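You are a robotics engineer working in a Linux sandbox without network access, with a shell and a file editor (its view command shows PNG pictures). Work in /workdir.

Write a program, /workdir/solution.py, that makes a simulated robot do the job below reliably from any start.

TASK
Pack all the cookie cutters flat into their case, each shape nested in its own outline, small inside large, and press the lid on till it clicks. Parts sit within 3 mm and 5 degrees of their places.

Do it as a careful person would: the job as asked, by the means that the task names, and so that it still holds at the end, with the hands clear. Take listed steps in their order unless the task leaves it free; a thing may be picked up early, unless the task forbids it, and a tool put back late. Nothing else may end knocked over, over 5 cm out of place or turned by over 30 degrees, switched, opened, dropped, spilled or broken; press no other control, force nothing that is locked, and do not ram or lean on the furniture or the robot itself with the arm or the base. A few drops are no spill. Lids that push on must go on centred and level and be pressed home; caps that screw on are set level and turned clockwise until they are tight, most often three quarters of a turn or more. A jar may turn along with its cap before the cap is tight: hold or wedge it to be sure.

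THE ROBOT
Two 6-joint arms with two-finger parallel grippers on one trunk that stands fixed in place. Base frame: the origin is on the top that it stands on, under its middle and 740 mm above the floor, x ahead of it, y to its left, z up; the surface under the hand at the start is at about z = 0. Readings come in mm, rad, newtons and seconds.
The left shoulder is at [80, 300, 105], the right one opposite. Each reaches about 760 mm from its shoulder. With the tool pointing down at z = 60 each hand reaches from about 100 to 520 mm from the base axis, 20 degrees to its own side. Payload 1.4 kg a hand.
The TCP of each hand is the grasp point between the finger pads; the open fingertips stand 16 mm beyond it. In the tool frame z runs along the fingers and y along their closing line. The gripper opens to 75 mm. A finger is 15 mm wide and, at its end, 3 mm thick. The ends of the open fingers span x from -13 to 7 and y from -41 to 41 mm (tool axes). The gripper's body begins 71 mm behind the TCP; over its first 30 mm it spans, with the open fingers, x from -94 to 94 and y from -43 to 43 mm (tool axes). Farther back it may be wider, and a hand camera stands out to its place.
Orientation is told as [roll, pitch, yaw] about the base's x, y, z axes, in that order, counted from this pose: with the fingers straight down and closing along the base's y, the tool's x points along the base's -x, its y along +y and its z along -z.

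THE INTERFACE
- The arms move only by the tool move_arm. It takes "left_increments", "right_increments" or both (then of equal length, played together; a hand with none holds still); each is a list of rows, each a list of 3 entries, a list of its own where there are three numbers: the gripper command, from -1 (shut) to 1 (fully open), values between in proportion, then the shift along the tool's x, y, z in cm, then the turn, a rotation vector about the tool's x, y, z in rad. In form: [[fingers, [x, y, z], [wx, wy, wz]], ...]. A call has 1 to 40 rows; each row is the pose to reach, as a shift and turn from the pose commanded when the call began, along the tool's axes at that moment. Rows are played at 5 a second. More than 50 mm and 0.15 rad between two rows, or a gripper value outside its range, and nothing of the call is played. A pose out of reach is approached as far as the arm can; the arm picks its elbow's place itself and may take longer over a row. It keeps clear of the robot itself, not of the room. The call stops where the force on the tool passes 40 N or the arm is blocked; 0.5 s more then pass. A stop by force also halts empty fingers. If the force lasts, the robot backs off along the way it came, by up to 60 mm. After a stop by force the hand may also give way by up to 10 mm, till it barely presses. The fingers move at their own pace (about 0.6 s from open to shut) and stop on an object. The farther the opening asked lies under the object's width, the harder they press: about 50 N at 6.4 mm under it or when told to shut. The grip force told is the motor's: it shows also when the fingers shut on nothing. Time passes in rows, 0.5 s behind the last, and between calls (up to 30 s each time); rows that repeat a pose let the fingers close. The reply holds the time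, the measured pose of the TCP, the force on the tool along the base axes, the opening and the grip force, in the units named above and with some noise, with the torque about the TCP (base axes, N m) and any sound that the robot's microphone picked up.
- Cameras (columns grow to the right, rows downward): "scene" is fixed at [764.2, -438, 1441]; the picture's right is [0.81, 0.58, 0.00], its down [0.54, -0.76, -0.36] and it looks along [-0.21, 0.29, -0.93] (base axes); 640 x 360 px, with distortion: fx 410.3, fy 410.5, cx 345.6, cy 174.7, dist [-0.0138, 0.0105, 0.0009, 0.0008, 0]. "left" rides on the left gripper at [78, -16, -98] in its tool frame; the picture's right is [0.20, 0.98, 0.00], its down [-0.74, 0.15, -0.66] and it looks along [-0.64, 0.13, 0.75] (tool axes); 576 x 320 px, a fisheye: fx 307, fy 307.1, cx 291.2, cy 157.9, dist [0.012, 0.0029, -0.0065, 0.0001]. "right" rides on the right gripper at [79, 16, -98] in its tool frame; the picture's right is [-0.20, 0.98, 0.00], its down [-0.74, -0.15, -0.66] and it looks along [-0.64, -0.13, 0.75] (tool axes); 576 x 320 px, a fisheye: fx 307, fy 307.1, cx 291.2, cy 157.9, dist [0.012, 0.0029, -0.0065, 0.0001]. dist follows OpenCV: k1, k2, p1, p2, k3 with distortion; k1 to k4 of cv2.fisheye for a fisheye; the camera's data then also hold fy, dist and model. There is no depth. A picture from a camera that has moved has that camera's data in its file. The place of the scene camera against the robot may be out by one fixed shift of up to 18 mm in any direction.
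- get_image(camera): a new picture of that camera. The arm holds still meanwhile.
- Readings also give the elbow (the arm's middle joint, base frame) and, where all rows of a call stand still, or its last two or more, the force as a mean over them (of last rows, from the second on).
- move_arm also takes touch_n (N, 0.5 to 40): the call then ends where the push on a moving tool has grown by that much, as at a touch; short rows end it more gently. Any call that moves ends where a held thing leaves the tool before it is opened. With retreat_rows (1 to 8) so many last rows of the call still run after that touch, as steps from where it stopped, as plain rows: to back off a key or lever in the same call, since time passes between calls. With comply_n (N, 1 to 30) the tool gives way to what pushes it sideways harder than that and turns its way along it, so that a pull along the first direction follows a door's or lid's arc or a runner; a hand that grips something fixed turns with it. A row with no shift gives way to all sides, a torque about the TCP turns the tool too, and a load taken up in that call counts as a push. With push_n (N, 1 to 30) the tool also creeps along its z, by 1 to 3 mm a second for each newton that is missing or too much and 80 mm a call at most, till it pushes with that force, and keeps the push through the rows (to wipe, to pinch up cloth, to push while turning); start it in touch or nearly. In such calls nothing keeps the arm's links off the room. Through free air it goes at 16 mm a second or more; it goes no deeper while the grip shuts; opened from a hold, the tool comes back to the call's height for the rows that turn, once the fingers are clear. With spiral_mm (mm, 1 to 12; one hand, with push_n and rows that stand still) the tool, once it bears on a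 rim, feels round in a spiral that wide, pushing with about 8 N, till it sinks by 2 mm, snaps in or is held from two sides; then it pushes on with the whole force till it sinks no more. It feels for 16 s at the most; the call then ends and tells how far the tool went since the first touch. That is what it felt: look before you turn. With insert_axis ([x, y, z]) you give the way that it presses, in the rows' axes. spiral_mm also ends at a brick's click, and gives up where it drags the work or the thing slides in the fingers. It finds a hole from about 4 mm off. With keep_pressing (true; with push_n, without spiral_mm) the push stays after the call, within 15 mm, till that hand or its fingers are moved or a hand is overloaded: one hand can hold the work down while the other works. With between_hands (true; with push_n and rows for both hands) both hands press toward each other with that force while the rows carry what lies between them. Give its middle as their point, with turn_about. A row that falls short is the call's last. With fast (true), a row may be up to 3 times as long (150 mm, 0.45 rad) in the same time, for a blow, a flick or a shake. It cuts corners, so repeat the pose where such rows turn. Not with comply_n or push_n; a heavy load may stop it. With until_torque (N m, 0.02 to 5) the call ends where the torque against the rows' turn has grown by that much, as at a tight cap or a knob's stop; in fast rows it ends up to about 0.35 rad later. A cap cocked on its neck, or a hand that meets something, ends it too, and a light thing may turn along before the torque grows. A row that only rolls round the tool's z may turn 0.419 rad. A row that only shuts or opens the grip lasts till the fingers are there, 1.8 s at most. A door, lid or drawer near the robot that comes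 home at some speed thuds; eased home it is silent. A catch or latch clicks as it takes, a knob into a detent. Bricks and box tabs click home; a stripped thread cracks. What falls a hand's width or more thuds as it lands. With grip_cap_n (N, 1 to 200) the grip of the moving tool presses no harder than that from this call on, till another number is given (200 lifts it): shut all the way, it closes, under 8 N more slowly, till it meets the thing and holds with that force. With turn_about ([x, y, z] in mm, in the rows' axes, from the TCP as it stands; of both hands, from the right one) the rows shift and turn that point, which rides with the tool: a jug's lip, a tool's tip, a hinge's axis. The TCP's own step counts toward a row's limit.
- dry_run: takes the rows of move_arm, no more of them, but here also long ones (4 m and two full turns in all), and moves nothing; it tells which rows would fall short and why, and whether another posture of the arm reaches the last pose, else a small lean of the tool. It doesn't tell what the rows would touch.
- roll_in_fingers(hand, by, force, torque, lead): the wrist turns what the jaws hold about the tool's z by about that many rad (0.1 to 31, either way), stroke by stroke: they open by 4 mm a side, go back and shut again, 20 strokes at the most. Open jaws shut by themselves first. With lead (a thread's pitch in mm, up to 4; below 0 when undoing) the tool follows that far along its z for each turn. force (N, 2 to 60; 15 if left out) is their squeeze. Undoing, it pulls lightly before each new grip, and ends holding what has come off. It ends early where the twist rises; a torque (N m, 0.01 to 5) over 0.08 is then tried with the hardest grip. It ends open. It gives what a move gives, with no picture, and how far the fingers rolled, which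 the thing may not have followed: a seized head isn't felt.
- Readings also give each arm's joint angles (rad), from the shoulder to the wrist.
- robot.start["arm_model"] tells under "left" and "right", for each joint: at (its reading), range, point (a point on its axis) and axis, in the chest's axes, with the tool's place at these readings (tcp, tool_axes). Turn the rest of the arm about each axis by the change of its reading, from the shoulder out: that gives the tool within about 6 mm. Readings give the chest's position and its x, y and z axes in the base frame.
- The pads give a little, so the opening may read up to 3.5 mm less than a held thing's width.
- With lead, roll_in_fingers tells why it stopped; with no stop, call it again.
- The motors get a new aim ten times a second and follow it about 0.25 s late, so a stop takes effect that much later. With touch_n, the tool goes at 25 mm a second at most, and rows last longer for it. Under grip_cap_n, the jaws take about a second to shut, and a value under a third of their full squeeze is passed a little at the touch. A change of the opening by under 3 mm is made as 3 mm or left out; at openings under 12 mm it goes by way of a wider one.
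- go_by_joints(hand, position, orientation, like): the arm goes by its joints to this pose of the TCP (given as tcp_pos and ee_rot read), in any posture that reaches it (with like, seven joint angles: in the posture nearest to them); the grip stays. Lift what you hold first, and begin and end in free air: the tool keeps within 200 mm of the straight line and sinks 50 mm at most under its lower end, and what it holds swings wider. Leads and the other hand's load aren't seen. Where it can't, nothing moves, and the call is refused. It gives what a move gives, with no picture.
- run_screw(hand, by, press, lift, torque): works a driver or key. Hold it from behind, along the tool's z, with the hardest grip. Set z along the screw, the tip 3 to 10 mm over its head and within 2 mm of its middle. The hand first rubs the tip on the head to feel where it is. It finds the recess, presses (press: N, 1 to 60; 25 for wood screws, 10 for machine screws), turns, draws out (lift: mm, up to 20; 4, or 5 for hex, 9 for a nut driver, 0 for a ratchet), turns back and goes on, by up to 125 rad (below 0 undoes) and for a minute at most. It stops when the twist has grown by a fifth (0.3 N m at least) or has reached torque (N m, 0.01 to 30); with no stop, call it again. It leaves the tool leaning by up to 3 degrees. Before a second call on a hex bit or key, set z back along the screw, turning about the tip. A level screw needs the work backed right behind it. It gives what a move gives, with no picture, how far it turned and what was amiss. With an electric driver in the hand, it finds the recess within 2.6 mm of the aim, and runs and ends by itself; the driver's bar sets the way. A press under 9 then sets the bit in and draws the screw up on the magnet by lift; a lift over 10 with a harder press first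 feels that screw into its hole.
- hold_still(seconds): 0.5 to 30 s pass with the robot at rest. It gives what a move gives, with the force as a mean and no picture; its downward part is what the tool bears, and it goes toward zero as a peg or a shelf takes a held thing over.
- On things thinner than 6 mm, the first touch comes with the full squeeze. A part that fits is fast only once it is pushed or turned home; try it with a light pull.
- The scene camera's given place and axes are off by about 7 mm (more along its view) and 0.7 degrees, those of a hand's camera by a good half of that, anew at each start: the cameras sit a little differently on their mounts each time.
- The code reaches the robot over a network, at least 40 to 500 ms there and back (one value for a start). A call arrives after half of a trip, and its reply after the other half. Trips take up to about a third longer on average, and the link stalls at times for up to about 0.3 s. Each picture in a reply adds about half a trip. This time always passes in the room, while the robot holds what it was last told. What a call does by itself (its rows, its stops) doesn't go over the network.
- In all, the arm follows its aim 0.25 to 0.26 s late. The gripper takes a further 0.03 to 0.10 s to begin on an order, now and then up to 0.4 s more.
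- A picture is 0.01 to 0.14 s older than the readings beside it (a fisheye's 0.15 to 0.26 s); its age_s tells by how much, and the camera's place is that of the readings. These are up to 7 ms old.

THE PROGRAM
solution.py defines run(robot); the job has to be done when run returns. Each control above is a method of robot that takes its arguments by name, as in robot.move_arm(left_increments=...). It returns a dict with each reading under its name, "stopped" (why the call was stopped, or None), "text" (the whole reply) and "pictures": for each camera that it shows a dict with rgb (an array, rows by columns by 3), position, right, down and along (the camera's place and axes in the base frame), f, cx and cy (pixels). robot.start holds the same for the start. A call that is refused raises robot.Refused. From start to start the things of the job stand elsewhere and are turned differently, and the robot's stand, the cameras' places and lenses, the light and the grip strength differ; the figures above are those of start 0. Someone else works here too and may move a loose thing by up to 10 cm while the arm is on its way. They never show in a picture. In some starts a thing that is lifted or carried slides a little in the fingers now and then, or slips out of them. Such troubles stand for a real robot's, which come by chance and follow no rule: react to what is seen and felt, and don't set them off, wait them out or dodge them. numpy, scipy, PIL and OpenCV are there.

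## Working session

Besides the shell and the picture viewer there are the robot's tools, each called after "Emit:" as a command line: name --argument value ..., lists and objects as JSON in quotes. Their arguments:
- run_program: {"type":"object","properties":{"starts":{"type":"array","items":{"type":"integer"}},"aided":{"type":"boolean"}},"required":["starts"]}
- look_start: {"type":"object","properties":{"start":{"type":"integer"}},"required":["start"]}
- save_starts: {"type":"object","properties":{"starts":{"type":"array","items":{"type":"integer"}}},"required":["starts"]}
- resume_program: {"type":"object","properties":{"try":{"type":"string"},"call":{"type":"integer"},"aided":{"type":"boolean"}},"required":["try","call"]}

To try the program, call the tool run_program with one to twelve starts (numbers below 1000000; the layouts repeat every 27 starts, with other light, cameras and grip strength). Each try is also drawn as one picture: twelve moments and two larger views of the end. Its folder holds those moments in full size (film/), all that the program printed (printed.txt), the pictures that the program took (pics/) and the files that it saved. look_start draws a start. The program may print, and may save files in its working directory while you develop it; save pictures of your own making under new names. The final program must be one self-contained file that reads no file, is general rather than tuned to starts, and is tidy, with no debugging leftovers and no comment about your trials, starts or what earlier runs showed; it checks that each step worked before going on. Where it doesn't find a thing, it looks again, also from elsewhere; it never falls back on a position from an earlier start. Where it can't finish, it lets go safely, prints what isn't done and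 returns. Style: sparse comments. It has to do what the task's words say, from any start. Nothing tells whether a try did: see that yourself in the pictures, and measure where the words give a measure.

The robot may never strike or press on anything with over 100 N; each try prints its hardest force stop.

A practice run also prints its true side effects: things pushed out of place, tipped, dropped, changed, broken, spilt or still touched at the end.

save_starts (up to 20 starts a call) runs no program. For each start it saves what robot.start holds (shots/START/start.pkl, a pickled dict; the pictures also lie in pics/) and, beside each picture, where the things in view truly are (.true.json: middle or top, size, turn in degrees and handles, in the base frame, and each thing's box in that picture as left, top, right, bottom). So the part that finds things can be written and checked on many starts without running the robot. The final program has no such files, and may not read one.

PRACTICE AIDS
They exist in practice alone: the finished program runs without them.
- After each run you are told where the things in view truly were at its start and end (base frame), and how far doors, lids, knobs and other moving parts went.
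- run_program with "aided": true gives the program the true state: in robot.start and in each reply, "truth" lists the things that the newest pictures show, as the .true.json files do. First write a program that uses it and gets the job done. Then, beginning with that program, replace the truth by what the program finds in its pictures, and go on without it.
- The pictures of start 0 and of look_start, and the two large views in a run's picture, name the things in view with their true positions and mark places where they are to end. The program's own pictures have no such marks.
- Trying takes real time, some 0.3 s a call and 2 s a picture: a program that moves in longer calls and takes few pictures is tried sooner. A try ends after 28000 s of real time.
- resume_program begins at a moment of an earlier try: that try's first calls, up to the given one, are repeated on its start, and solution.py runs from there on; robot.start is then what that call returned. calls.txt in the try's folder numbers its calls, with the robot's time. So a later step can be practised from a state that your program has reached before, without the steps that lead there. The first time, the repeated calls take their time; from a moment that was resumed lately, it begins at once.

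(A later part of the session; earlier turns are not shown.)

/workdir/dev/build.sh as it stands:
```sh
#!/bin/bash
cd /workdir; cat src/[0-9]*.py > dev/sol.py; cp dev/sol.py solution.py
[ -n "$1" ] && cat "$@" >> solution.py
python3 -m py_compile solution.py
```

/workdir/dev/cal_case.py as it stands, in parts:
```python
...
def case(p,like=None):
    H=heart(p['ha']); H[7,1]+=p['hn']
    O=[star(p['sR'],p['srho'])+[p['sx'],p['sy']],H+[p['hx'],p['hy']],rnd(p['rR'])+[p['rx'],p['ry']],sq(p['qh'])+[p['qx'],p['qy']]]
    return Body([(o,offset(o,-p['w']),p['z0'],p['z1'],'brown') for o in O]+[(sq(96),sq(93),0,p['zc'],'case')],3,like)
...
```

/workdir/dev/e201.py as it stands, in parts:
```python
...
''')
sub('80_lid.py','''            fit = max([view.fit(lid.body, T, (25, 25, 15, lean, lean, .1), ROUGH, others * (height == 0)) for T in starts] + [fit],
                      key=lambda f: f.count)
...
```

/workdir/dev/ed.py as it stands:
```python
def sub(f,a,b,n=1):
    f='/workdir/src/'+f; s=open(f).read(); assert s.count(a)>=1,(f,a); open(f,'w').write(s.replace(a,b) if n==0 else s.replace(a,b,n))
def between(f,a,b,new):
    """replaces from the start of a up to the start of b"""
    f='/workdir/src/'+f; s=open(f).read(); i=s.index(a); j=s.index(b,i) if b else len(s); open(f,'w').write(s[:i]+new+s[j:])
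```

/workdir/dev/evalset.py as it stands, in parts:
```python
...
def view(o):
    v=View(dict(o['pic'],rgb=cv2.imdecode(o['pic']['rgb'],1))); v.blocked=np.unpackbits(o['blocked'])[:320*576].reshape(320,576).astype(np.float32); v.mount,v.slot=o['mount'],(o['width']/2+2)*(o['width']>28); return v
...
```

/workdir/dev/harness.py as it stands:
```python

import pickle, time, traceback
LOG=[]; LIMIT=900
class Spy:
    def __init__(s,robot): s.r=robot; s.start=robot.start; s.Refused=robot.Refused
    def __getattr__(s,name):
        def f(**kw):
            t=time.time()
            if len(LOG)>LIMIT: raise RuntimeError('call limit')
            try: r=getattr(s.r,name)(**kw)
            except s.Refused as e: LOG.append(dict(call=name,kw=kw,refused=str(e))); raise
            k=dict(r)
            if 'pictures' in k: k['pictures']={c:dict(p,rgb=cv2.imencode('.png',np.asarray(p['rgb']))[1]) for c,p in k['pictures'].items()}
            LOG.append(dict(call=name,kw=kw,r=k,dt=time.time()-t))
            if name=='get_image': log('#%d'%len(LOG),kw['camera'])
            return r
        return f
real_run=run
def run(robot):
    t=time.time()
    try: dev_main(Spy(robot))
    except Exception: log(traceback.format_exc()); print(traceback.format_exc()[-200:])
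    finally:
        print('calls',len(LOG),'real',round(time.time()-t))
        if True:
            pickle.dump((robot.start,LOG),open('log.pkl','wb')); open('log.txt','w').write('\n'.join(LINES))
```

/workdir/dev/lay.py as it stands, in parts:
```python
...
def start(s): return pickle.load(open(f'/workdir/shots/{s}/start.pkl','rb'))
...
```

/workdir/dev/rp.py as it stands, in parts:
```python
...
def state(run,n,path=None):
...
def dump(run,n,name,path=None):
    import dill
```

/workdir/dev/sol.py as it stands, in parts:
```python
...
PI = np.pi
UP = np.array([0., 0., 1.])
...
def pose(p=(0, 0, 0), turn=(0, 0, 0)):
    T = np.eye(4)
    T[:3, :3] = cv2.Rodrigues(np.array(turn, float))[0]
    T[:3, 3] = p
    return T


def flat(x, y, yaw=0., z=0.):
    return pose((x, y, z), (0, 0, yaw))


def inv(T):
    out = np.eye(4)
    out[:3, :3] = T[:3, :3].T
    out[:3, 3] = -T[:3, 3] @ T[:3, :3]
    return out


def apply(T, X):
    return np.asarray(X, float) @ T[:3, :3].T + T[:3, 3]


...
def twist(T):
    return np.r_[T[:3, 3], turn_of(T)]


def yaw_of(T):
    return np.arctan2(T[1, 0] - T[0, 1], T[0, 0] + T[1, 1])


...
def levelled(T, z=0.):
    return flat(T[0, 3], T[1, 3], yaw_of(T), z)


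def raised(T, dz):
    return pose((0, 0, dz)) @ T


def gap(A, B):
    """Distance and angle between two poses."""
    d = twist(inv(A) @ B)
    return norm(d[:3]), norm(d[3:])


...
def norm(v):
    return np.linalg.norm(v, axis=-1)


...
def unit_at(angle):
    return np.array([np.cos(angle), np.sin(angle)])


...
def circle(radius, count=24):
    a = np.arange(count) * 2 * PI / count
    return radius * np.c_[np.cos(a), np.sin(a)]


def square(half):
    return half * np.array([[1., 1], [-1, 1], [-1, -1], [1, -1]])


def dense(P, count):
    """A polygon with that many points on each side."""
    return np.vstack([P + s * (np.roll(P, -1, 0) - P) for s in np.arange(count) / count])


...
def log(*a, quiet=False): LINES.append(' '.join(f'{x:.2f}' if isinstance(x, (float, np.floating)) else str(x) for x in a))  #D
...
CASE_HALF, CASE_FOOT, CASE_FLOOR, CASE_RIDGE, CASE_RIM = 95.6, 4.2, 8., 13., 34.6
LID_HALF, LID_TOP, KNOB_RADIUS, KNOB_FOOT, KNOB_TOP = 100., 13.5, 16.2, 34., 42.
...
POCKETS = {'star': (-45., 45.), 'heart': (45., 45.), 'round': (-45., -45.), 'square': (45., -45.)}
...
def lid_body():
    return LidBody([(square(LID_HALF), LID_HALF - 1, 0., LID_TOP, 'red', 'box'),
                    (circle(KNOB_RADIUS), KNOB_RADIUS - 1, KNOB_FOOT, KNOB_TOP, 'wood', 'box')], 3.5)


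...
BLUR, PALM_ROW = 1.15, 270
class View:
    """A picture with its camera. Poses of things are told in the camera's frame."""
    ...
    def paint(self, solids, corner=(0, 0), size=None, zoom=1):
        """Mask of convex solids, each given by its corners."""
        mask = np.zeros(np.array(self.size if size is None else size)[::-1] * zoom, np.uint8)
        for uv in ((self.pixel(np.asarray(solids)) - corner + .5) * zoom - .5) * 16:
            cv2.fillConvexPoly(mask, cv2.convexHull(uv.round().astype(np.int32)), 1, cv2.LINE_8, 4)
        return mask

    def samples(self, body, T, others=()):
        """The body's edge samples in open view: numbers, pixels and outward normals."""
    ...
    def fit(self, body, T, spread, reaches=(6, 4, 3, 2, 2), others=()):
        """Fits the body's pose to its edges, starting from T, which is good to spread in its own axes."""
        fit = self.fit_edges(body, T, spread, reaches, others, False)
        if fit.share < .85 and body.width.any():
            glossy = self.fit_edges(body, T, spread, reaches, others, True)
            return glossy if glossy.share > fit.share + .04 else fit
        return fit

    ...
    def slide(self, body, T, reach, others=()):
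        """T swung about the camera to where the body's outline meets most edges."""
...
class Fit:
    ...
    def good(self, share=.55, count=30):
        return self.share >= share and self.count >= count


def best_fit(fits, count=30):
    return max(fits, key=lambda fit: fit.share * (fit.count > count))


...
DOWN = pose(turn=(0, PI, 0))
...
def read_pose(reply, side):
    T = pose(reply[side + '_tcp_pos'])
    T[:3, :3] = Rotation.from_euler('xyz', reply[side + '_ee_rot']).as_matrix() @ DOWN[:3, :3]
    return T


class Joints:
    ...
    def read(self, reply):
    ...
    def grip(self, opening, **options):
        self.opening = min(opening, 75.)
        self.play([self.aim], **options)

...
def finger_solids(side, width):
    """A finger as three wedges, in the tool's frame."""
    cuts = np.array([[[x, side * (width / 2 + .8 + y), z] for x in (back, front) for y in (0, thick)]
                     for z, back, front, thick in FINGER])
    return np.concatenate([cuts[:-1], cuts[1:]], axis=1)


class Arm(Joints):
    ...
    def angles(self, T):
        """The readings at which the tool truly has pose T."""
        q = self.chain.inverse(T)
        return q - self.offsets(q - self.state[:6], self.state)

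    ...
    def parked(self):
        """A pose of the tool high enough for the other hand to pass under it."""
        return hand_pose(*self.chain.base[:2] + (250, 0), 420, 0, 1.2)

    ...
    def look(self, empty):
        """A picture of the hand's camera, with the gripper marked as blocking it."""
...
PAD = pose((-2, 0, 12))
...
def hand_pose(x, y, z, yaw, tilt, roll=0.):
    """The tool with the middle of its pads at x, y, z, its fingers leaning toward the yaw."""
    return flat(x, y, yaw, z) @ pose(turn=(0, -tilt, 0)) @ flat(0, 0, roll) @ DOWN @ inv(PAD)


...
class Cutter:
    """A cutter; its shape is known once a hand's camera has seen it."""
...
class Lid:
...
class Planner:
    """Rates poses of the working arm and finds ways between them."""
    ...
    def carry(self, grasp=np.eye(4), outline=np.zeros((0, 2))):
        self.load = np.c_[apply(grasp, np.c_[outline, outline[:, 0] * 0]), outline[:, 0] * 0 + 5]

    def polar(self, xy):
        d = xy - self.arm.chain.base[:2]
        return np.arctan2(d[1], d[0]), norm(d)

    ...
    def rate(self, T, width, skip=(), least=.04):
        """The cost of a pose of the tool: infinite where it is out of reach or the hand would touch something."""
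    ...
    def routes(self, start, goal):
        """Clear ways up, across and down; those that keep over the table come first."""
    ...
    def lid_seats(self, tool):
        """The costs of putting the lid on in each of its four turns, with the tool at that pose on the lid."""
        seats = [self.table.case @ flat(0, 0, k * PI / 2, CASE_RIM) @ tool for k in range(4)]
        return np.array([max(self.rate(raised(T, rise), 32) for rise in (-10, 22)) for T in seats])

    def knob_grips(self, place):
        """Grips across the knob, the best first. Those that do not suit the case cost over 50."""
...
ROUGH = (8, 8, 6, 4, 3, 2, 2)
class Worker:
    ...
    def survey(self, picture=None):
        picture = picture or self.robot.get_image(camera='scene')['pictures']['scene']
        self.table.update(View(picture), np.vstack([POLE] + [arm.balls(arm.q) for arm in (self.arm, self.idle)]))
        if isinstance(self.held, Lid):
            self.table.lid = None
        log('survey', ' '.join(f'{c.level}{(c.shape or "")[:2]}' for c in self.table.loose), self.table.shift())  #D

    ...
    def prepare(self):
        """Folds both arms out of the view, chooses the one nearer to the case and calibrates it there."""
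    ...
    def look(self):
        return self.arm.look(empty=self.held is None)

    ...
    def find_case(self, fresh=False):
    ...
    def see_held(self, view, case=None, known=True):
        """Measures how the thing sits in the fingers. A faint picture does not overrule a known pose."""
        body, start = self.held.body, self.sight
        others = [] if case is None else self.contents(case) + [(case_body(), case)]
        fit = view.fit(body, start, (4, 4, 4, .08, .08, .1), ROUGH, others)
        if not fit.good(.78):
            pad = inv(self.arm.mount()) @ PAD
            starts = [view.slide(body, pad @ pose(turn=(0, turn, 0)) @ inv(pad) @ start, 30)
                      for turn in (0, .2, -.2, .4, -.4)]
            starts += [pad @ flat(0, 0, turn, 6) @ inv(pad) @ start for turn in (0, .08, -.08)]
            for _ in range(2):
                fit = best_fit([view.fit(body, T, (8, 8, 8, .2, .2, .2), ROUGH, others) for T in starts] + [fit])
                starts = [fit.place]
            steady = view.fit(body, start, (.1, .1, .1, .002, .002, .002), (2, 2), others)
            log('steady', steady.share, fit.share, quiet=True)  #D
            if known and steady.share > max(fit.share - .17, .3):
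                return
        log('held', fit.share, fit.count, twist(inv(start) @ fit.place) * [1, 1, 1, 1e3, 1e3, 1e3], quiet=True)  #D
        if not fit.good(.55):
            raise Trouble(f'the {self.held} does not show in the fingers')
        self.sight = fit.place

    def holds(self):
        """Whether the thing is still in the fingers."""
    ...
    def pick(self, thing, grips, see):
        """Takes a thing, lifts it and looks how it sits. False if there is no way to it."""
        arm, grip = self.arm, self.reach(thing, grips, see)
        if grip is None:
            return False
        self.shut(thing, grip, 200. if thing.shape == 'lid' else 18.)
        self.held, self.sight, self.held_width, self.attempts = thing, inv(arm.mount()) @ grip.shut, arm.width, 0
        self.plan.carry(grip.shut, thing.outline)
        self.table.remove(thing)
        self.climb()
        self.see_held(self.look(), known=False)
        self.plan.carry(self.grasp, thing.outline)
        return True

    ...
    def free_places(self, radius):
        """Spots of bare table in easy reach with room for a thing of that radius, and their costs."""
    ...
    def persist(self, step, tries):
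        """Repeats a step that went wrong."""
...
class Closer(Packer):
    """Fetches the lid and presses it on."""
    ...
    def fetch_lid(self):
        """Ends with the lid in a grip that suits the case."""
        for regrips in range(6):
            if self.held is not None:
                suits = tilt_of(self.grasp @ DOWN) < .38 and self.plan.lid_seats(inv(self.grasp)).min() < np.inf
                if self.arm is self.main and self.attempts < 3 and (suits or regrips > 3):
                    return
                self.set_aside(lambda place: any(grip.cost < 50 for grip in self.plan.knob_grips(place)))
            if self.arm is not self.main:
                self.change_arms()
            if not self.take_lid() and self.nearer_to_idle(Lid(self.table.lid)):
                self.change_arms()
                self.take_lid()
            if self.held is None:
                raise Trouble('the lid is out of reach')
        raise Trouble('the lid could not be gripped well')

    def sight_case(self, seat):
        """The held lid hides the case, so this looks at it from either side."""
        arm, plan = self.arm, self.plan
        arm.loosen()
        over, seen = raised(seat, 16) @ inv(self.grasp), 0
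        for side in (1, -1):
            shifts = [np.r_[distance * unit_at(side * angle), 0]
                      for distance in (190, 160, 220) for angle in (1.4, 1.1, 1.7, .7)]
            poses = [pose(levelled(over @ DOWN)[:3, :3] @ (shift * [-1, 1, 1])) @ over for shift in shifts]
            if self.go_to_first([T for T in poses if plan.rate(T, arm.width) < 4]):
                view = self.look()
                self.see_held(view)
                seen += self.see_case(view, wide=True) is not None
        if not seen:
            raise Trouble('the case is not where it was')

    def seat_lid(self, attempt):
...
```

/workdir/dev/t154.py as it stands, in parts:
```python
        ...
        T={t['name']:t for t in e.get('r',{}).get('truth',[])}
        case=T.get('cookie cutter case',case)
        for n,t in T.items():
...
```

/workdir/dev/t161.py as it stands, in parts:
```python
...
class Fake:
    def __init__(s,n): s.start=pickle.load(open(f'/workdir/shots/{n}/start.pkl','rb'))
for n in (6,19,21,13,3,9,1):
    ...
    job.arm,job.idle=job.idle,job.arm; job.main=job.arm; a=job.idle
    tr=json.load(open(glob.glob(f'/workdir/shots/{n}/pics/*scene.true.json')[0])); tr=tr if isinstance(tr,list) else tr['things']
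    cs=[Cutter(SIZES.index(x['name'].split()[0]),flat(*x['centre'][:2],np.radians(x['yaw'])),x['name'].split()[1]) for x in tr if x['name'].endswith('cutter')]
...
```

View /workdir/pics/s413c.png

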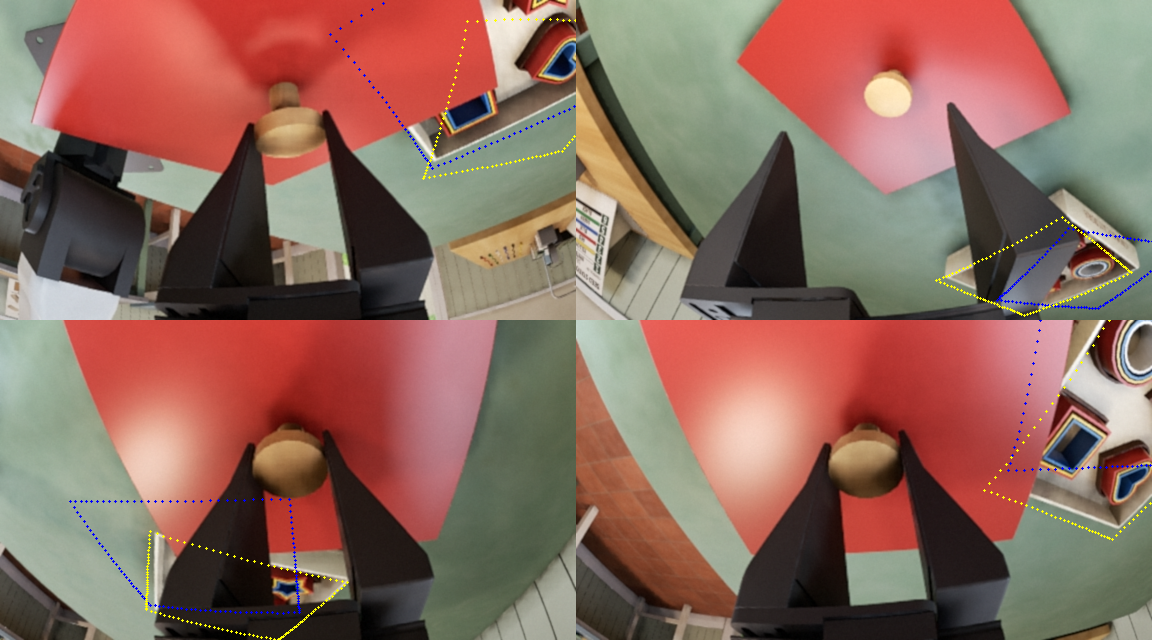

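```bash
cd /workdir/dev; cat > t164.py <<'E'
import json,glob,pickle
from sol import *
d='/workdir/runs/073_start413/pics/'
def load(n):
    f=glob.glob(d+f'{n:03d}_*.json')[0]; j=json.load(open(f)); j['rgb']=cv2.imread(f[:-4]+'png')[...,::-1].copy(); return j
st=pickle.load(open('/workdir/shots/8/start.pkl','rb'))
mount=inv(read_pose(st,'right'))@View(st['pictures']['right']).told
body=lid_body(); ims=[]; rng=np.random.default_rng(0); first=None
for n in (728,733,735,741,747,756):
    j=load(n); v=View(j); im=j['rgb'][...,::-1].copy()
    solids=np.vstack([finger_solids(s,30) for s in (-1,1)]); m=v.paint(apply(inv(mount),solids)); m[PALM_ROW+3:,100:480]=1
    v.blocked=cv2.dilate(m,np.ones((15,15),np.uint8)).astype(np.float32)
    if first is None:
        starts=[inv(mount)@inv(hand_pose(0,0,KNOB_FOOT+3,y,t)@pose((0,0,7))) for y in np.arange(0,PI/2,.1) for t in (.15,.3,.42)]
    else:
        K=pose((0,0,38)); starts=[first@K@pose(turn=rng.normal(0,.12,3))@inv(K) for _ in range(40)]
    fits=[v.fit(body,T,(8,8,8,.2,.2,.2),(14,11)+ROUGH) for T in starts]
    f=max(fits,key=lambda f:f.count)
    for _ in range(2): f=v.fit(body,f.place,(8,8,8,.2,.2,.2),ROUGH)
    if first is None: first=f.place
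    W=v.told@f.place; C=apply(W,np.c_[square(100),np.zeros(4)]); E=apply(W,np.c_[dense(square(100),20),np.zeros(80)])
    print(n,round(f.share,2),f.count,'change',twist(inv(first@pose((0,0,38)))@f.place@pose((0,0,38))).round(2),'z',C[:,2].round(),'foot',norm(E[:,:2]-[60,-300]).min().round(),W[:2,3].round())
    i,uv,_=v.samples(body,f.place)
    for p in uv: cv2.circle(im,tuple(int(x) for x in p),1,(0,255,255),-1)
    ims.append(cv2.resize(im,(432,240)))
cv2.imwrite('../pics/s413d.png',np.vstack([np.hstack(ims[:3]),np.hstack(ims[3:])]))
E
python3 t164.py
```

```text
728 0.89 126 change [0. 0. 0. 0. 0. 0.] z [50. 45. 35. 39.] foot 348.0 [262. 139.]
733 0.91 135 change [ 1.   0.8 -6.6 -0.2  0.   0. ] z [26. 44. 70. 52.] foot 80.0 [ 227. -208.]
735 0.91 136 change [ 1.1  0.7 -6.6 -0.2  0.   0. ] z [26. 44. 71. 52.] foot 80.0 [ 227. -208.]
741 0.89 131 change [ 0.3  0.8 -6.5 -0.2  0.   0. ] z [24. 30. 65. 58.] foot 66.0 [ 209. -212.]
747 0.59 90 change [ 8.8  2.5  1.1 -0.2  0.1 -0. ] z [25. 51. 86. 60.] foot 60.0 [ 206. -218.]
756 0.95 138 change [-0.1  0.4 -7.1 -0.1  0.   0. ] z [ 8. 15. 36. 28.] foot 305.0 [ 431. -544.]
```

View /workdir/pics/s413d.png

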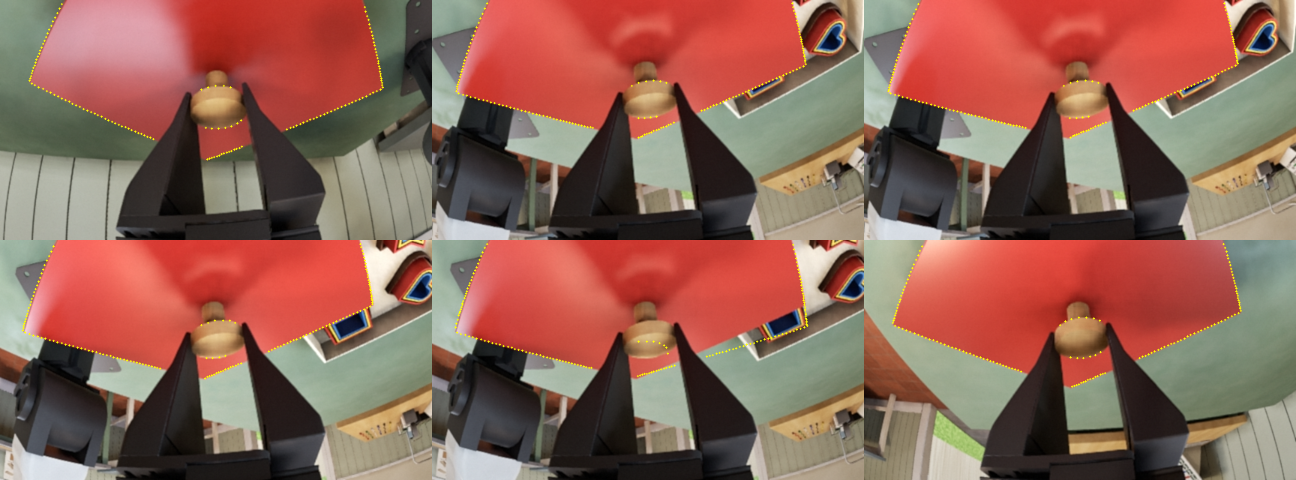

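```bash
cd /workdir; grep -n "carry(\|TRAVEL_HEIGHT\|self.load\b" src/*.py | cut -c1-170; cd dev; cat > t165.py <<'E'
import json,glob,pickle,time,sys
from sol import *
st=pickle.load(open('/workdir/shots/8/start.pkl','rb'))
mount=inv(read_pose(st,'right'))@View(st['pictures']['right']).told
body=lid_body(); rng=np.random.default_rng(0)
def load(f):
    j=json.load(open(f)); j['rgb']=cv2.imread(f[:-4]+'png')[...,::-1].copy(); v=View(j)
    solids=np.vstack([finger_solids(s,30) for s in (-1,1)]); m=v.paint(apply(inv(mount),solids)); m[PALM_ROW+3:,100:480]=1
    v.blocked=cv2.dilate(m,np.ones((9,9),np.uint8)).astype(np.float32); v.mount,v.slot=mount,17
    return v
cases=[]
files=[f'/workdir/runs/073_start413/pics/{n}_right.json' for n in (728,733,741,756,775,784)]
for s in (406,407,408,409,410,412,414,415,416,417,419):
    F=sorted(glob.glob(f'/workdir/runs/073_start{s}/pics/*_right.json'),key=lambda f:int(f.split('/')[-1].split('_')[0])); files+=[F[-2],F[-3]]
for f in files:
    v=load(f)
    starts=[inv(mount)@inv(hand_pose(0,0,KNOB_FOOT+3,y,t)@pose((0,0,7))) for y in np.arange(0,PI/2,.1) for t in (0,.15,.3,.45)]
    fit=max([v.fit(body,T,(8,8,8,.2,.2,.2),(14,11)+ROUGH) for T in starts],key=lambda f:f.count)
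    for _ in range(2): fit=v.fit(body,fit.place,(8,8,8,.2,.2,.2),ROUGH)
    print(f[-26:],round(fit.share,2),fit.count)
    if fit.share>.8: cases.append((f,fit.place))
pickle.dump(cases,open('heldlids.pkl','wb'))
E
time python3 t165.py
```

```text
src/62_plan.py:246:    TRAVEL_HEIGHT = 52.
src/62_plan.py:251:        self.carry()
src/62_plan.py:253:    def carry(self, grasp=np.eye(4), outline=np.zeros((0, 2))):
src/62_plan.py:254:        self.load = np.c_[apply(grasp, np.c_[outline, outline[:, 0] * 0]), outline[:, 0] * 0 + 5]
src/62_plan.py:261:        P = np.vstack([hand_points(self.arm.side, round(width)), self.load])
src/62_plan.py:291:        hand = slice(len(X) - len(self.load))
src/62_plan.py:332:        rise = self.TRAVEL_HEIGHT - self.lowest(q)
src/62_plan.py:374:        if len(self.load) == len(Lid.outline):
src/62_plan.py:375:            x, y = (self.load[1] - self.load[0])[:2]
src/62_plan.py:379:            if self.arm.chain.margin(stops[0]) > 0 and self.lowest(stops[0]) > self.TRAVEL_HEIGHT - 8:
src/70_hand.py:411:        self.plan.carry(grip.shut, thing.outline)
src/70_hand.py:415:        self.plan.carry(self.grasp, thing.outline)
src/70_hand.py:434:        self.plan.carry()
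src/70_hand.py:475:        plan.carry()
src/70_hand.py:477:        plan.carry(self.grasp, thing.outline)
src/70_hand.py:516:                self.plan.carry()
art413/pics/728_right.json 0.85 137
art413/pics/733_right.json 0.84 142
art413/pics/741_right.json 0.47 78
art413/pics/756_right.json 0.91 149
art413/pics/775_right.json 0.86 120
art413/pics/784_right.json 0.71 99
art406/pics/832_right.json 0.86 129
art406/pics/828_right.json 0.76 114
art407/pics/942_right.json 0.91 128
art407/pics/938_right.json 0.8 113
art408/pics/884_right.json 0.92 136
art408/pics/880_right.json 0.86 126
art409/pics/774_right.json 0.87 139
art409/pics/770_right.json 0.81 129
art410/pics/714_right.json 0.92 126
art410/pics/710_right.json 0.83 114
art412/pics/893_right.json 0.9 128
art412/pics/889_right.json 0.78 111
art414/pics/751_right.json 0.91 139
art414/pics/747_right.json 0.81 124
art415/pics/935_right.json 0.89 124
art415/pics/931_right.json 0.86 120
art416/pics/717_right.json 0.93 138
art416/pics/713_right.json 0.74 109
art417/pics/689_right.json 0.9 142
art417/pics/685_right.json 0.85 134
art419/pics/946_right.json 0.91 121
art419/pics/942_right.json 0.87 116
real	0m56.075s
user	0m56.004s
sys	0m0.182s
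```

```bash
cd /workdir/dev; cat > t166.py <<'E'
import json,glob,pickle,time,sys
from sol import *
exec(open('t165.py').read().split('cases=[]')[0])
cases=pickle.load(open('heldlids.pkl','rb'))
pad=inv(mount)@PAD
def old(view,start,others=()):
    fit = view.fit(body, start, (4, 4, 4, .08, .08, .1), ROUGH, others)
    if not fit.good(.78):
        starts = [view.slide(body, pad @ pose(turn=(0, turn, 0)) @ inv(pad) @ start, 30) for turn in (0, .2, -.2, .4, -.4)]
        starts += [pad @ flat(0, 0, turn, 6) @ inv(pad) @ start for turn in (0, .08, -.08)]
        for _ in range(2):
            fit = best_fit([view.fit(body, T, (8, 8, 8, .2, .2, .2), ROUGH, others) for T in starts] + [fit])
            starts = [fit.place]
    return fit
def new(view,start,turns,reaches,others=()):
    fit = old(view,start)
    if not fit.good(.78):
        starts = [pad @ pose((0,0,5),np.r_[turn,0]) @ inv(pad) @ start for turn in turns]
        for _ in range(2):
            fit = best_fit([view.fit(body, T, (8, 8, 8, .2, .2, .2), reaches, others) for T in starts] + [fit])
            starts = [fit.place]
    return fit
V={'old':old,'c8':lambda v,s:new(v,s,circle(.2,8),ROUGH),'c8w':lambda v,s:new(v,s,circle(.2,8),(14,11)+ROUGH),
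   'c8+12':lambda v,s:new(v,s,np.r_[circle(.13,6),circle(.28,12)],ROUGH)}
res={k:[] for k in V}; tm={k:0 for k in V}
for f,T in cases[::2]:
    v=load(f)
    for k in range(6):
        a=rng.uniform(0,2*PI); D=pose((*rng.normal(0,1,2),rng.uniform(0,7)),np.r_[rng.uniform(.08,.3)*unit_at(a),rng.normal(0,.04)])
        start=pad@inv(D)@inv(pad)@T
        for name,fn in V.items():
            t=time.time(); fit=fn(v,start); tm[name]+=time.time()-t; g=gap(fit.place,T); res[name].append((g[0]<3 and g[1]<.03,fit.good(.55)))
for k in V: r=np.array(res[k]); print(k,'right',r[:,0].mean().round(2),'wrong but accepted',(~r[:,0]&r[:,1]).mean().round(2),round(tm[k]/len(r),2))
v=load(cases[1][0])
for name,fn in V.items(): fit=fn(v,cases[0][1]); print(name,round(fit.share,2),np.round(gap(fit.place,cases[1][1]),2))
print(twist(inv(pad)@cases[1][1]@inv(cases[0][1])@pad).round(2).tolist())
E
time python3 t166.py
```

```text
old right 0.71 wrong but accepted 0.18 0.2
c8 right 0.99 wrong but accepted 0.0 0.25
c8w right 1.0 wrong but accepted 0.0 0.28
c8+12 right 1.0 wrong but accepted 0.0 0.31
old 0.47 [9.2 0.1]
c8 0.84 [0. 0.]
c8w 0.84 [0. 0.]
c8+12 0.85 [0. 0.]
[1.77, -0.66, 6.52, 0.05, 0.17, -0.04]
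real	1m17.376s
user	1m17.583s
sys	0m0.540s
```

```bash
cd /workdir/dev; cat > e202.py <<'E'
from ed import *
sub('62_plan.py','''    TRAVEL_HEIGHT = 52.

''','')
between('62_plan.py','    def carry(self, grasp=np.eye(4)','    def polar(self','''    def carry(self, thing=None, grasp=np.eye(4)):
        """Plans with a thing in the fingers. A lid travels higher, since its corner drops far if it slides."""
        outline = np.zeros((0, 2)) if thing is None else thing.outline
        self.load = np.c_[apply(grasp, np.c_[outline, outline[:, 0] * 0]), outline[:, 0] * 0 + 5]
        self.with_lid = isinstance(thing, Lid)
        self.travel_height = 74. if self.with_lid else 52.

''')
sub('62_plan.py','self.TRAVEL_HEIGHT','self.travel_height',0)
sub('62_plan.py','if len(self.load) == len(Lid.outline):','if self.with_lid:')
sub('70_hand.py','self.plan.carry(grip.shut, thing.outline)','self.plan.carry(thing, grip.shut)')
sub('70_hand.py','''        self.see_held(self.look(), known=False)
        self.plan.carry(self.grasp, thing.outline)
''','''        self.see_held(self.look(), known=False)
''')
sub('70_hand.py','plan.carry(self.grasp, thing.outline)','plan.carry(thing, self.grasp)')
sub('70_hand.py','''            starts += [pad @ flat(0, 0, turn, 6) @ inv(pad) @ start for turn in (0, .08, -.08)]
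''','''            slides = [flat(0, 0, turn, 6) for turn in (0, .08, -.08)]
            if self.held.shape == 'lid':
                slides += [pose(5 * UP, np.r_[turn, 0]) for turn in circle(.2, 8)]
            starts += [pad @ slide @ inv(pad) @ start for slide in slides]
''')
sub('70_hand.py','''        self.sight = fit.place
''','''        self.sight = fit.place
        self.plan.carry(self.held, self.grasp)
''')
sub('80_lid.py','''        if not seen:
''','''        if not seen:
            self.table.trust['case'] = .35
''')
sub('80_lid.py','''self.plan.knob_grips(place)))
''','''self.plan.knob_grips(place)))
                if self.attempts > 2:
                    self.find_case()
''')
E
PYTHONPATH=. python3 e202.py; grep -n "def see_held" -A32 ../src/70_hand.py; grep -n "def detours" -A14 ../src/62_plan.py; cat m2.py; grep -n "get_image" ../runs/073_start413/calls.txt | sed -n '205,232p' | tr '\n' ';'; grep -n "carry(" *.py | grep -v "^sol.py\|^final\|^e[0-9]\|^t[0-9]" | head
```

```text
250:    def see_held(self, view, case=None, known=True):
251-        """Measures how the thing sits in the fingers. A faint picture does not overrule a known pose."""
252-        body, start = self.held.body, self.sight
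253-        others = [] if case is None else self.contents(case) + [(case_body(), case)]
254-        fit = view.fit(body, start, (4, 4, 4, .08, .08, .1), ROUGH, others)
255-        if not fit.good(.78):
256-            pad = inv(self.arm.mount()) @ PAD
257-            starts = [view.slide(body, pad @ pose(turn=(0, turn, 0)) @ inv(pad) @ start, 30)
258-                      for turn in (0, .2, -.2, .4, -.4)]
259-            slides = [flat(0, 0, turn, 6) for turn in (0, .08, -.08)]
260-            if self.held.shape == 'lid':
261-                slides += [pose(5 * UP, np.r_[turn, 0]) for turn in circle(.2, 8)]
262-            starts += [pad @ slide @ inv(pad) @ start for slide in slides]
263-            for _ in range(2):
264-                fit = best_fit([view.fit(body, T, (8, 8, 8, .2, .2, .2), ROUGH, others) for T in starts] + [fit])
265-                starts = [fit.place]
266-            steady = view.fit(body, start, (.1, .1, .1, .002, .002, .002), (2, 2), others)
267-            log('steady', steady.share, fit.share, quiet=True)  #D
268-            if known and steady.share > max(fit.share - .17, .3):
269-                return
270-        log('held', fit.share, fit.count, twist(inv(start) @ fit.place) * [1, 1, 1, 1e3, 1e3, 1e3], quiet=True)  #D
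271-        if not fit.good(.55):
272-            raise Trouble(f'the {self.held} does not show in the fingers')
273-        self.sight = fit.place
274-        self.plan.carry(self.held, self.grasp)
275-
276-    def holds(self):
277-        """Whether the thing is still in the fingers."""
278-        if self.held_width > 20 and self.arm.width < 8:
279-            return False
280-        try:
281-            self.see_held(self.look())
282-        except Trouble:
373:    def detours(self, a, b):
374-        """Stops for ways that keep nearer to the arm's foot or farther from it. A lid goes edge first, and tilted."""
375-        base, rolls, tilts = self.arm.chain.base[:2], (0, 1.5, -1.5), (0,)
376-        if self.with_lid:
377-            x, y = (self.load[1] - self.load[0])[:2]
378-            rolls, tilts = wrap(np.arctan2(y, x), PI / 2) + np.array([0, 1, -1]) * PI / 2, (0, .3, .55)
379-        for tilt, z, radius, roll in itertools.product(tilts, (85, 130, 180, 250), (240, 160, 145, 130, 330), rolls):
380-            stops = [self.arm.angles(hand_pose(*base + radius * unit_at(q[0]), z, q[0], tilt, roll)) for q in (a, b)]
381-            if self.arm.chain.margin(stops[0]) > 0 and self.lowest(stops[0]) > self.travel_height - 8:
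382-                yield stops
383-
384-    def viewpoints(self, target, rolls=(0, .8, -.8, 1.6, -1.6), heights=(70, 105, 150, 200)):
385-        """Poses from which the camera has a point in open view, the better ones first."""
386-        swing, found = self.polar(target[:2])[0], []
387-        for roll, tilt, z, gaze in itertools.product(rolls, (0, .25, .5, .75, .95, -.3), heights, (.47, .62)):
LIMIT=260
def dev_main(robot):
    P=Closer(robot)
    P.prepare(); P.table.loose=[c for c in P.table.loose]; P.persist(P.close,5)
714:714 1005.9 s get_image;718:718 1014.1 s get_image;720:720 1016.9 s get_image;726:726 1025.1 s get_image;730:730 1031.4 s get_image;734:734 1038.3 s get_image;736:736 1042.8 s get_image;741:741 1047.9 s get_image;745:745 1054.3 s get_image;749:749 1061.4 s get_image;751:751 1066.1 s get_image;756:756 1074.2 s get_image;760:760 1081.5 s get_image;764:764 1088.3 s get_image;766:766 1092.9 s get_image;772:772 1103.1 s get_image;776:776 1110.9 s get_image;783:783 1121.4 s get_image;787:787 1126.0 s get_image;789:789 1128.6 s get_image;794:794 1135.1 s get_image;798:798 1142.0 s get_image;802:802 1148.6 s get_image;804:804 1154.0 s get_image;809:809 1162.8 s get_image;813:813 1170.4 s get_image;817:817 1177.0 s get_image;819:819 1182.2 s get_image;
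```

```bash
cd /workdir/dev; ./build.sh; cat > t167.py <<'E'
import pickle,json,glob,sys,time
from sol import *
class Fake:
    def __init__(s,n): s.start=pickle.load(open(f'/workdir/shots/{n}/start.pkl','rb'))
rng=np.random.default_rng(1); tot={52:[0,0,0],74:[0,0,0]}
for n in (0,1,5,6,8,9,13,19):
    job=Closer(Fake(n)); job.survey(job.robot.start['pictures']['scene']); t=job.table
    job.arm,job.idle=job.idle,job.arm; job.main=job.arm; a=job.arm
    tr=json.load(open(glob.glob(f'/workdir/shots/{n}/pics/*scene.true.json')[0])); tr=tr if isinstance(tr,list) else tr['things']
    c=[x for x in tr if x['name'].endswith('cutter case')]
    if not c: continue
    t.case=flat(*c[0]['centre'][:2],np.radians(c[0]['yaw'])); t.lid=None; t.loose=[]; t.bare=t.top.top
    job.idle.q=job.idle.angles(job.idle.parked()); plan=job.plan=Planner(a,job.idle,t); a.width=30
    xy,cost=job.free_places(Lid.radius); out=[]
    for k in rng.choice(np.argsort(cost)[:40],5):
        place=flat(*xy[k],rng.uniform(0,PI/2)); plan.carry(); g=plan.knob_grips(place)
        if not g or g[0].cost>50: continue
        grasp=g[0].shut; q0=a.angles(place@inv(grasp))
        for h in (52,74):
            plan.carry(Lid(place),grasp); plan.travel_height=h
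            seat=t.case@flat(0,0,np.argmin(plan.lid_seats(inv(grasp)))*PI/2,CASE_RIM); over=raised(seat,16)@inv(grasp); q=q0; res=''
            for side in (1,-1,0):
                shifts=[np.r_[d*unit_at(side*an),0] for d in (190,160,220) for an in (1.4,1.1,1.7,.7)]
                poses=[pose(levelled(over@DOWN)[:3,:3]@(s*[-1,1,1]))@over for s in shifts] if side else [over]
                ok=0
                for T in [T for T in poses if plan.rate(T,30)<4 or not side][:3]:
                    path=next(plan.routes(q,a.angles(T)),None)
                    if path: q=path[-1]; ok=1; break
                tot[h][(1,-1,0).index(side)]+=ok; res+=str(ok)
            out.append(res+('/' if h==52 else ' '))
    print(n,''.join(out))
print(tot)
E
time python3 t167.py
```

```text
0 011/011 111/111 111/111 011/011 
1 111/111 011/011 101/101 111/111 101/101 
5 111/111 111/111 111/111 111/111 
6 111/111 111/111 111/111 111/111 111/111 
8 111/111 111/111 111/111 011/011 111/111 
9 111/111 111/111 111/111 
13 011/011 011/011 111/111 011/011 
19 011/011 011/011 011/011 111/111 
{52: [24, 32, 34], 74: [24, 32, 34]}
real	0m15.162s
user	0m15.213s
sys	0m0.108s
```

```bash
cd /workdir; python3 - <<'E'
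import glob
P=sorted(int(f.split('/')[-1].split('_')[0]) for f in glob.glob('runs/073_start413/pics/*.png'))
P=[p for p in P if p>0]
C=[int(l.split()[0]) for l in open('runs/073_start413/calls.txt') if 'get_image' in l]
print(len(P),len(C)); print([(p,c) for p,c in zip(P[::-1],C[::-1]) if 660<p<780])
E
cat > dev/m11.py <<'E'
LIMIT=420
def dev_main(robot):
    P=Closer(robot)
    for shape in POCKETS:
        P.table.nests[shape]=[Cutter(l,P.table.seat(shape),shape) for l in range(3 if shape=='round' else 2,-1,-1)]
    P.table.case=flat(368,-198,-PI/4); P.table.trust['case']=.68
    P.prepare()
    P.persist(P.fetch_lid,5)
    P.table.case=flat(-61,36)@P.table.case@flat(0,0,.45)
    P.arm.state[15:18]=*P.table.case[:2,3],yaw_of(P.table.case)
    log('belief moved')
    P.persist(P.close,12)
    print('done')
E
dev/build.sh dev/harness.py dev/m11.py
```

```text
253 253
[(779, 730), (775, 726), (769, 720), (767, 718), (763, 714), (756, 707), (752, 703), (747, 698), (745, 696), (743, 694), (741, 692), (737, 688), (735, 686), (733, 684), (728, 680), (724, 676), (722, 674), (718, 670), (699, 652), (697, 650), (693, 646), (689, 642), (685, 638), (681, 634), (677, 630), (673, 626), (672, 625), (669, 622), (662, 615)]
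```

Emit:
resume_program --try "073_start413" --call 642 --aided true

```text
start 413: the program ran to its end; ended at 874 s after 0 calls; force stops 0; side effects: none; picture: runs/074_start413/film.png
truly, at the start (base frame, mm): large star cutter middle [347.0, -1.0, 11.0], turned 52.0 degrees; medium star cutter middle [262.0, -32.0, 11.0], turned 135.0 degrees; small star cutter middle [286.0, 76.0, 11.0], turned -178.0 degrees; large heart cutter middle [297.0, -387.0, 11.0], turned 46.0 degrees; medium heart cutter middle [174.0, 128.0, 11.0], turned 104.0 degrees; small heart cutter middle [453.0, -341.0, 11.0], turned -124.0 degrees; large round cutter middle [628.0, -424.0, 11.0], turned 51.0 degrees; medium round cutter middle [182.0, -357.0, 11.0], turned 153.0 degrees; small round cutter middle [755.0, -249.0, 11.0], turned 61.0 degrees; tiny round cutter middle [175.0, -92.0, 11.0], turned 44.0 degrees; large square cutter middle [551.0, -383.0, 11.0], turned -62.0 degrees; medium square cutter middle [150.0, -161.0, 11.0], turned 102.0 degrees; small square cutter middle [228.0, 38.0, 11.0], turned -168.0 degrees; cutter case lid middle [681.0, -60.0, 21.0], turned -38.0 degrees; cookie cutter case middle [368.0, -198.0, 18.0], turned -45.0 degrees
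truly, at the end (base frame, mm): large star cutter middle [370.0, -133.0, 19.0], turned -45.0 degrees; medium star cutter middle [367.0, -132.0, 19.0], turned 27.0 degrees; small star cutter middle [368.0, -136.0, 19.0], turned 171.0 degrees; large heart cutter middle [430.0, -198.0, 19.0], turned -45.0 degrees; medium heart cutter middle [432.0, -197.0, 19.0], turned -44.0 degrees; small heart cutter middle [433.0, -197.0, 19.0], turned -45.0 degrees; large round cutter middle [304.0, -199.0, 19.0], turned 3.0 degrees; medium round cutter middle [304.0, -198.0, 19.0], turned -163.0 degrees; small round cutter middle [305.0, -198.0, 19.0], turned 18.0 degrees; tiny round cutter middle [304.0, -198.0, 19.0], turned 1.0 degrees; large square cutter middle [367.0, -262.0, 19.0], turned -134.0 degrees; medium square cutter middle [369.0, -262.0, 19.0], turned 45.0 degrees; small square cutter middle [368.0, -262.0, 19.0], turned 135.0 degrees; cutter case lid middle [681.0, -60.0, 21.0], turned -38.0 degrees; cookie cutter case middle [368.0, -198.0, 18.0], turned -45.0 degrees
 P.prepare()
    ~~~~~~~~~^^
  File "solution.py", line 1599, in prepare
    self.survey(self.robot.start['pictures']['scene'])
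                ~~~~~~~~~~~~~~~~~~~~~~~~~~~~^^^^^^^^^
KeyError: 'scene'

calls 0 real 0
```

```bash
cd /workdir; python3 - <<'E'
import pickle
st,L=pickle.load(open('runs/074_start413/log.pkl','rb')); print(list(st.keys()))
E
sed -i 's/^    P=Closer(robot)$/    robot.start["pictures"]["scene"]=robot.get_image(camera="scene")["pictures"]["scene"]\n    P=Closer(robot)/' dev/m11.py; cat dev/m11.py; sed -n 1,22p dev/harness.py; dev/build.sh dev/harness.py dev/m11.py
```

```text
['stopped', 'text', 'time_s', 'left_tcp_pos', 'left_ee_rot', 'left_force', 'left_wrist_torque', 'left_finger_gap', 'left_grasp_force', 'left_joint angles', 'left_elbow', 'right_tcp_pos', 'right_ee_rot', 'right_force', 'right_wrist_torque', 'right_finger_gap', 'right_grasp_force', 'right_joint angles', 'right_elbow', 'chest position', 'chest axes', 'taken', 'truth', 'pictures', 'arm_model']
LIMIT=420
def dev_main(robot):
    robot.start["pictures"]["scene"]=robot.get_image(camera="scene")["pictures"]["scene"]
    P=Closer(robot)
    for shape in POCKETS:
        P.table.nests[shape]=[Cutter(l,P.table.seat(shape),shape) for l in range(3 if shape=='round' else 2,-1,-1)]
    P.table.case=flat(368,-198,-PI/4); P.table.trust['case']=.68
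    P.prepare()
    P.persist(P.fetch_lid,5)
    P.table.case=flat(-61,36)@P.table.case@flat(0,0,.45)
    P.arm.state[15:18]=*P.table.case[:2,3],yaw_of(P.table.case)
    log('belief moved')
    P.persist(P.close,12)
    print('done')

import pickle, time, traceback
LOG=[]; LIMIT=900
class Spy:
    def __init__(s,robot): s.r=robot; s.start=robot.start; s.Refused=robot.Refused
    def __getattr__(s,name):
        def f(**kw):
            t=time.time()
            if len(LOG)>LIMIT: raise RuntimeError('call limit')
            try: r=getattr(s.r,name)(**kw)
            except s.Refused as e: LOG.append(dict(call=name,kw=kw,refused=str(e))); raise
            k=dict(r)
            if 'pictures' in k: k['pictures']={c:dict(p,rgb=cv2.imencode('.png',np.asarray(p['rgb']))[1]) for c,p in k['pictures'].items()}
            LOG.append(dict(call=name,kw=kw,r=k,dt=time.time()-t))
            if name=='get_image': log('#%d'%len(LOG),kw['camera'])
            return r
        return f
real_run=run
def run(robot):
    t=time.time()
    try: dev_main(Spy(robot))
    except Exception: log(traceback.format_exc()); print(traceback.format_exc()[-200:])
```

Emit:
resume_program --try "073_start413" --call 642 --aided true

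```text
start 413: the program ran to its end; ended at 1075 s after 118 calls; force stops 0; side effects: none; picture: runs/075_start413/film.png
truly, at the start (base frame, mm): large star cutter middle [347.0, -1.0, 11.0], turned 52.0 degrees; medium star cutter middle [262.0, -32.0, 11.0], turned 135.0 degrees; small star cutter middle [286.0, 76.0, 11.0], turned -178.0 degrees; large heart cutter middle [297.0, -387.0, 11.0], turned 46.0 degrees; medium heart cutter middle [174.0, 128.0, 11.0], turned 104.0 degrees; small heart cutter middle [453.0, -341.0, 11.0], turned -124.0 degrees; large round cutter middle [628.0, -424.0, 11.0], turned 51.0 degrees; medium round cutter middle [182.0, -357.0, 11.0], turned 153.0 degrees; small round cutter middle [755.0, -249.0, 11.0], turned 61.0 degrees; tiny round cutter middle [175.0, -92.0, 11.0], turned 44.0 degrees; large square cutter middle [551.0, -383.0, 11.0], turned -62.0 degrees; medium square cutter middle [150.0, -161.0, 11.0], turned 102.0 degrees; small square cutter middle [228.0, 38.0, 11.0], turned -168.0 degrees; cutter case lid middle [681.0, -60.0, 21.0], turned -38.0 degrees; cookie cutter case middle [368.0, -198.0, 18.0], turned -45.0 degrees
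truly, at the end (base frame, mm): cutter case lid middle [368.0, -198.0, 48.0], turned -135.0 degrees
Trying again: the case is not where it was.
done
calls 118 real 243
```

```bash
cd /workdir; python3 dev/strip.py; cp solution.py dev/final_076.py; cp -r src src_bak_076
```

```text
2586 lines; >120: 0 longest 120
```

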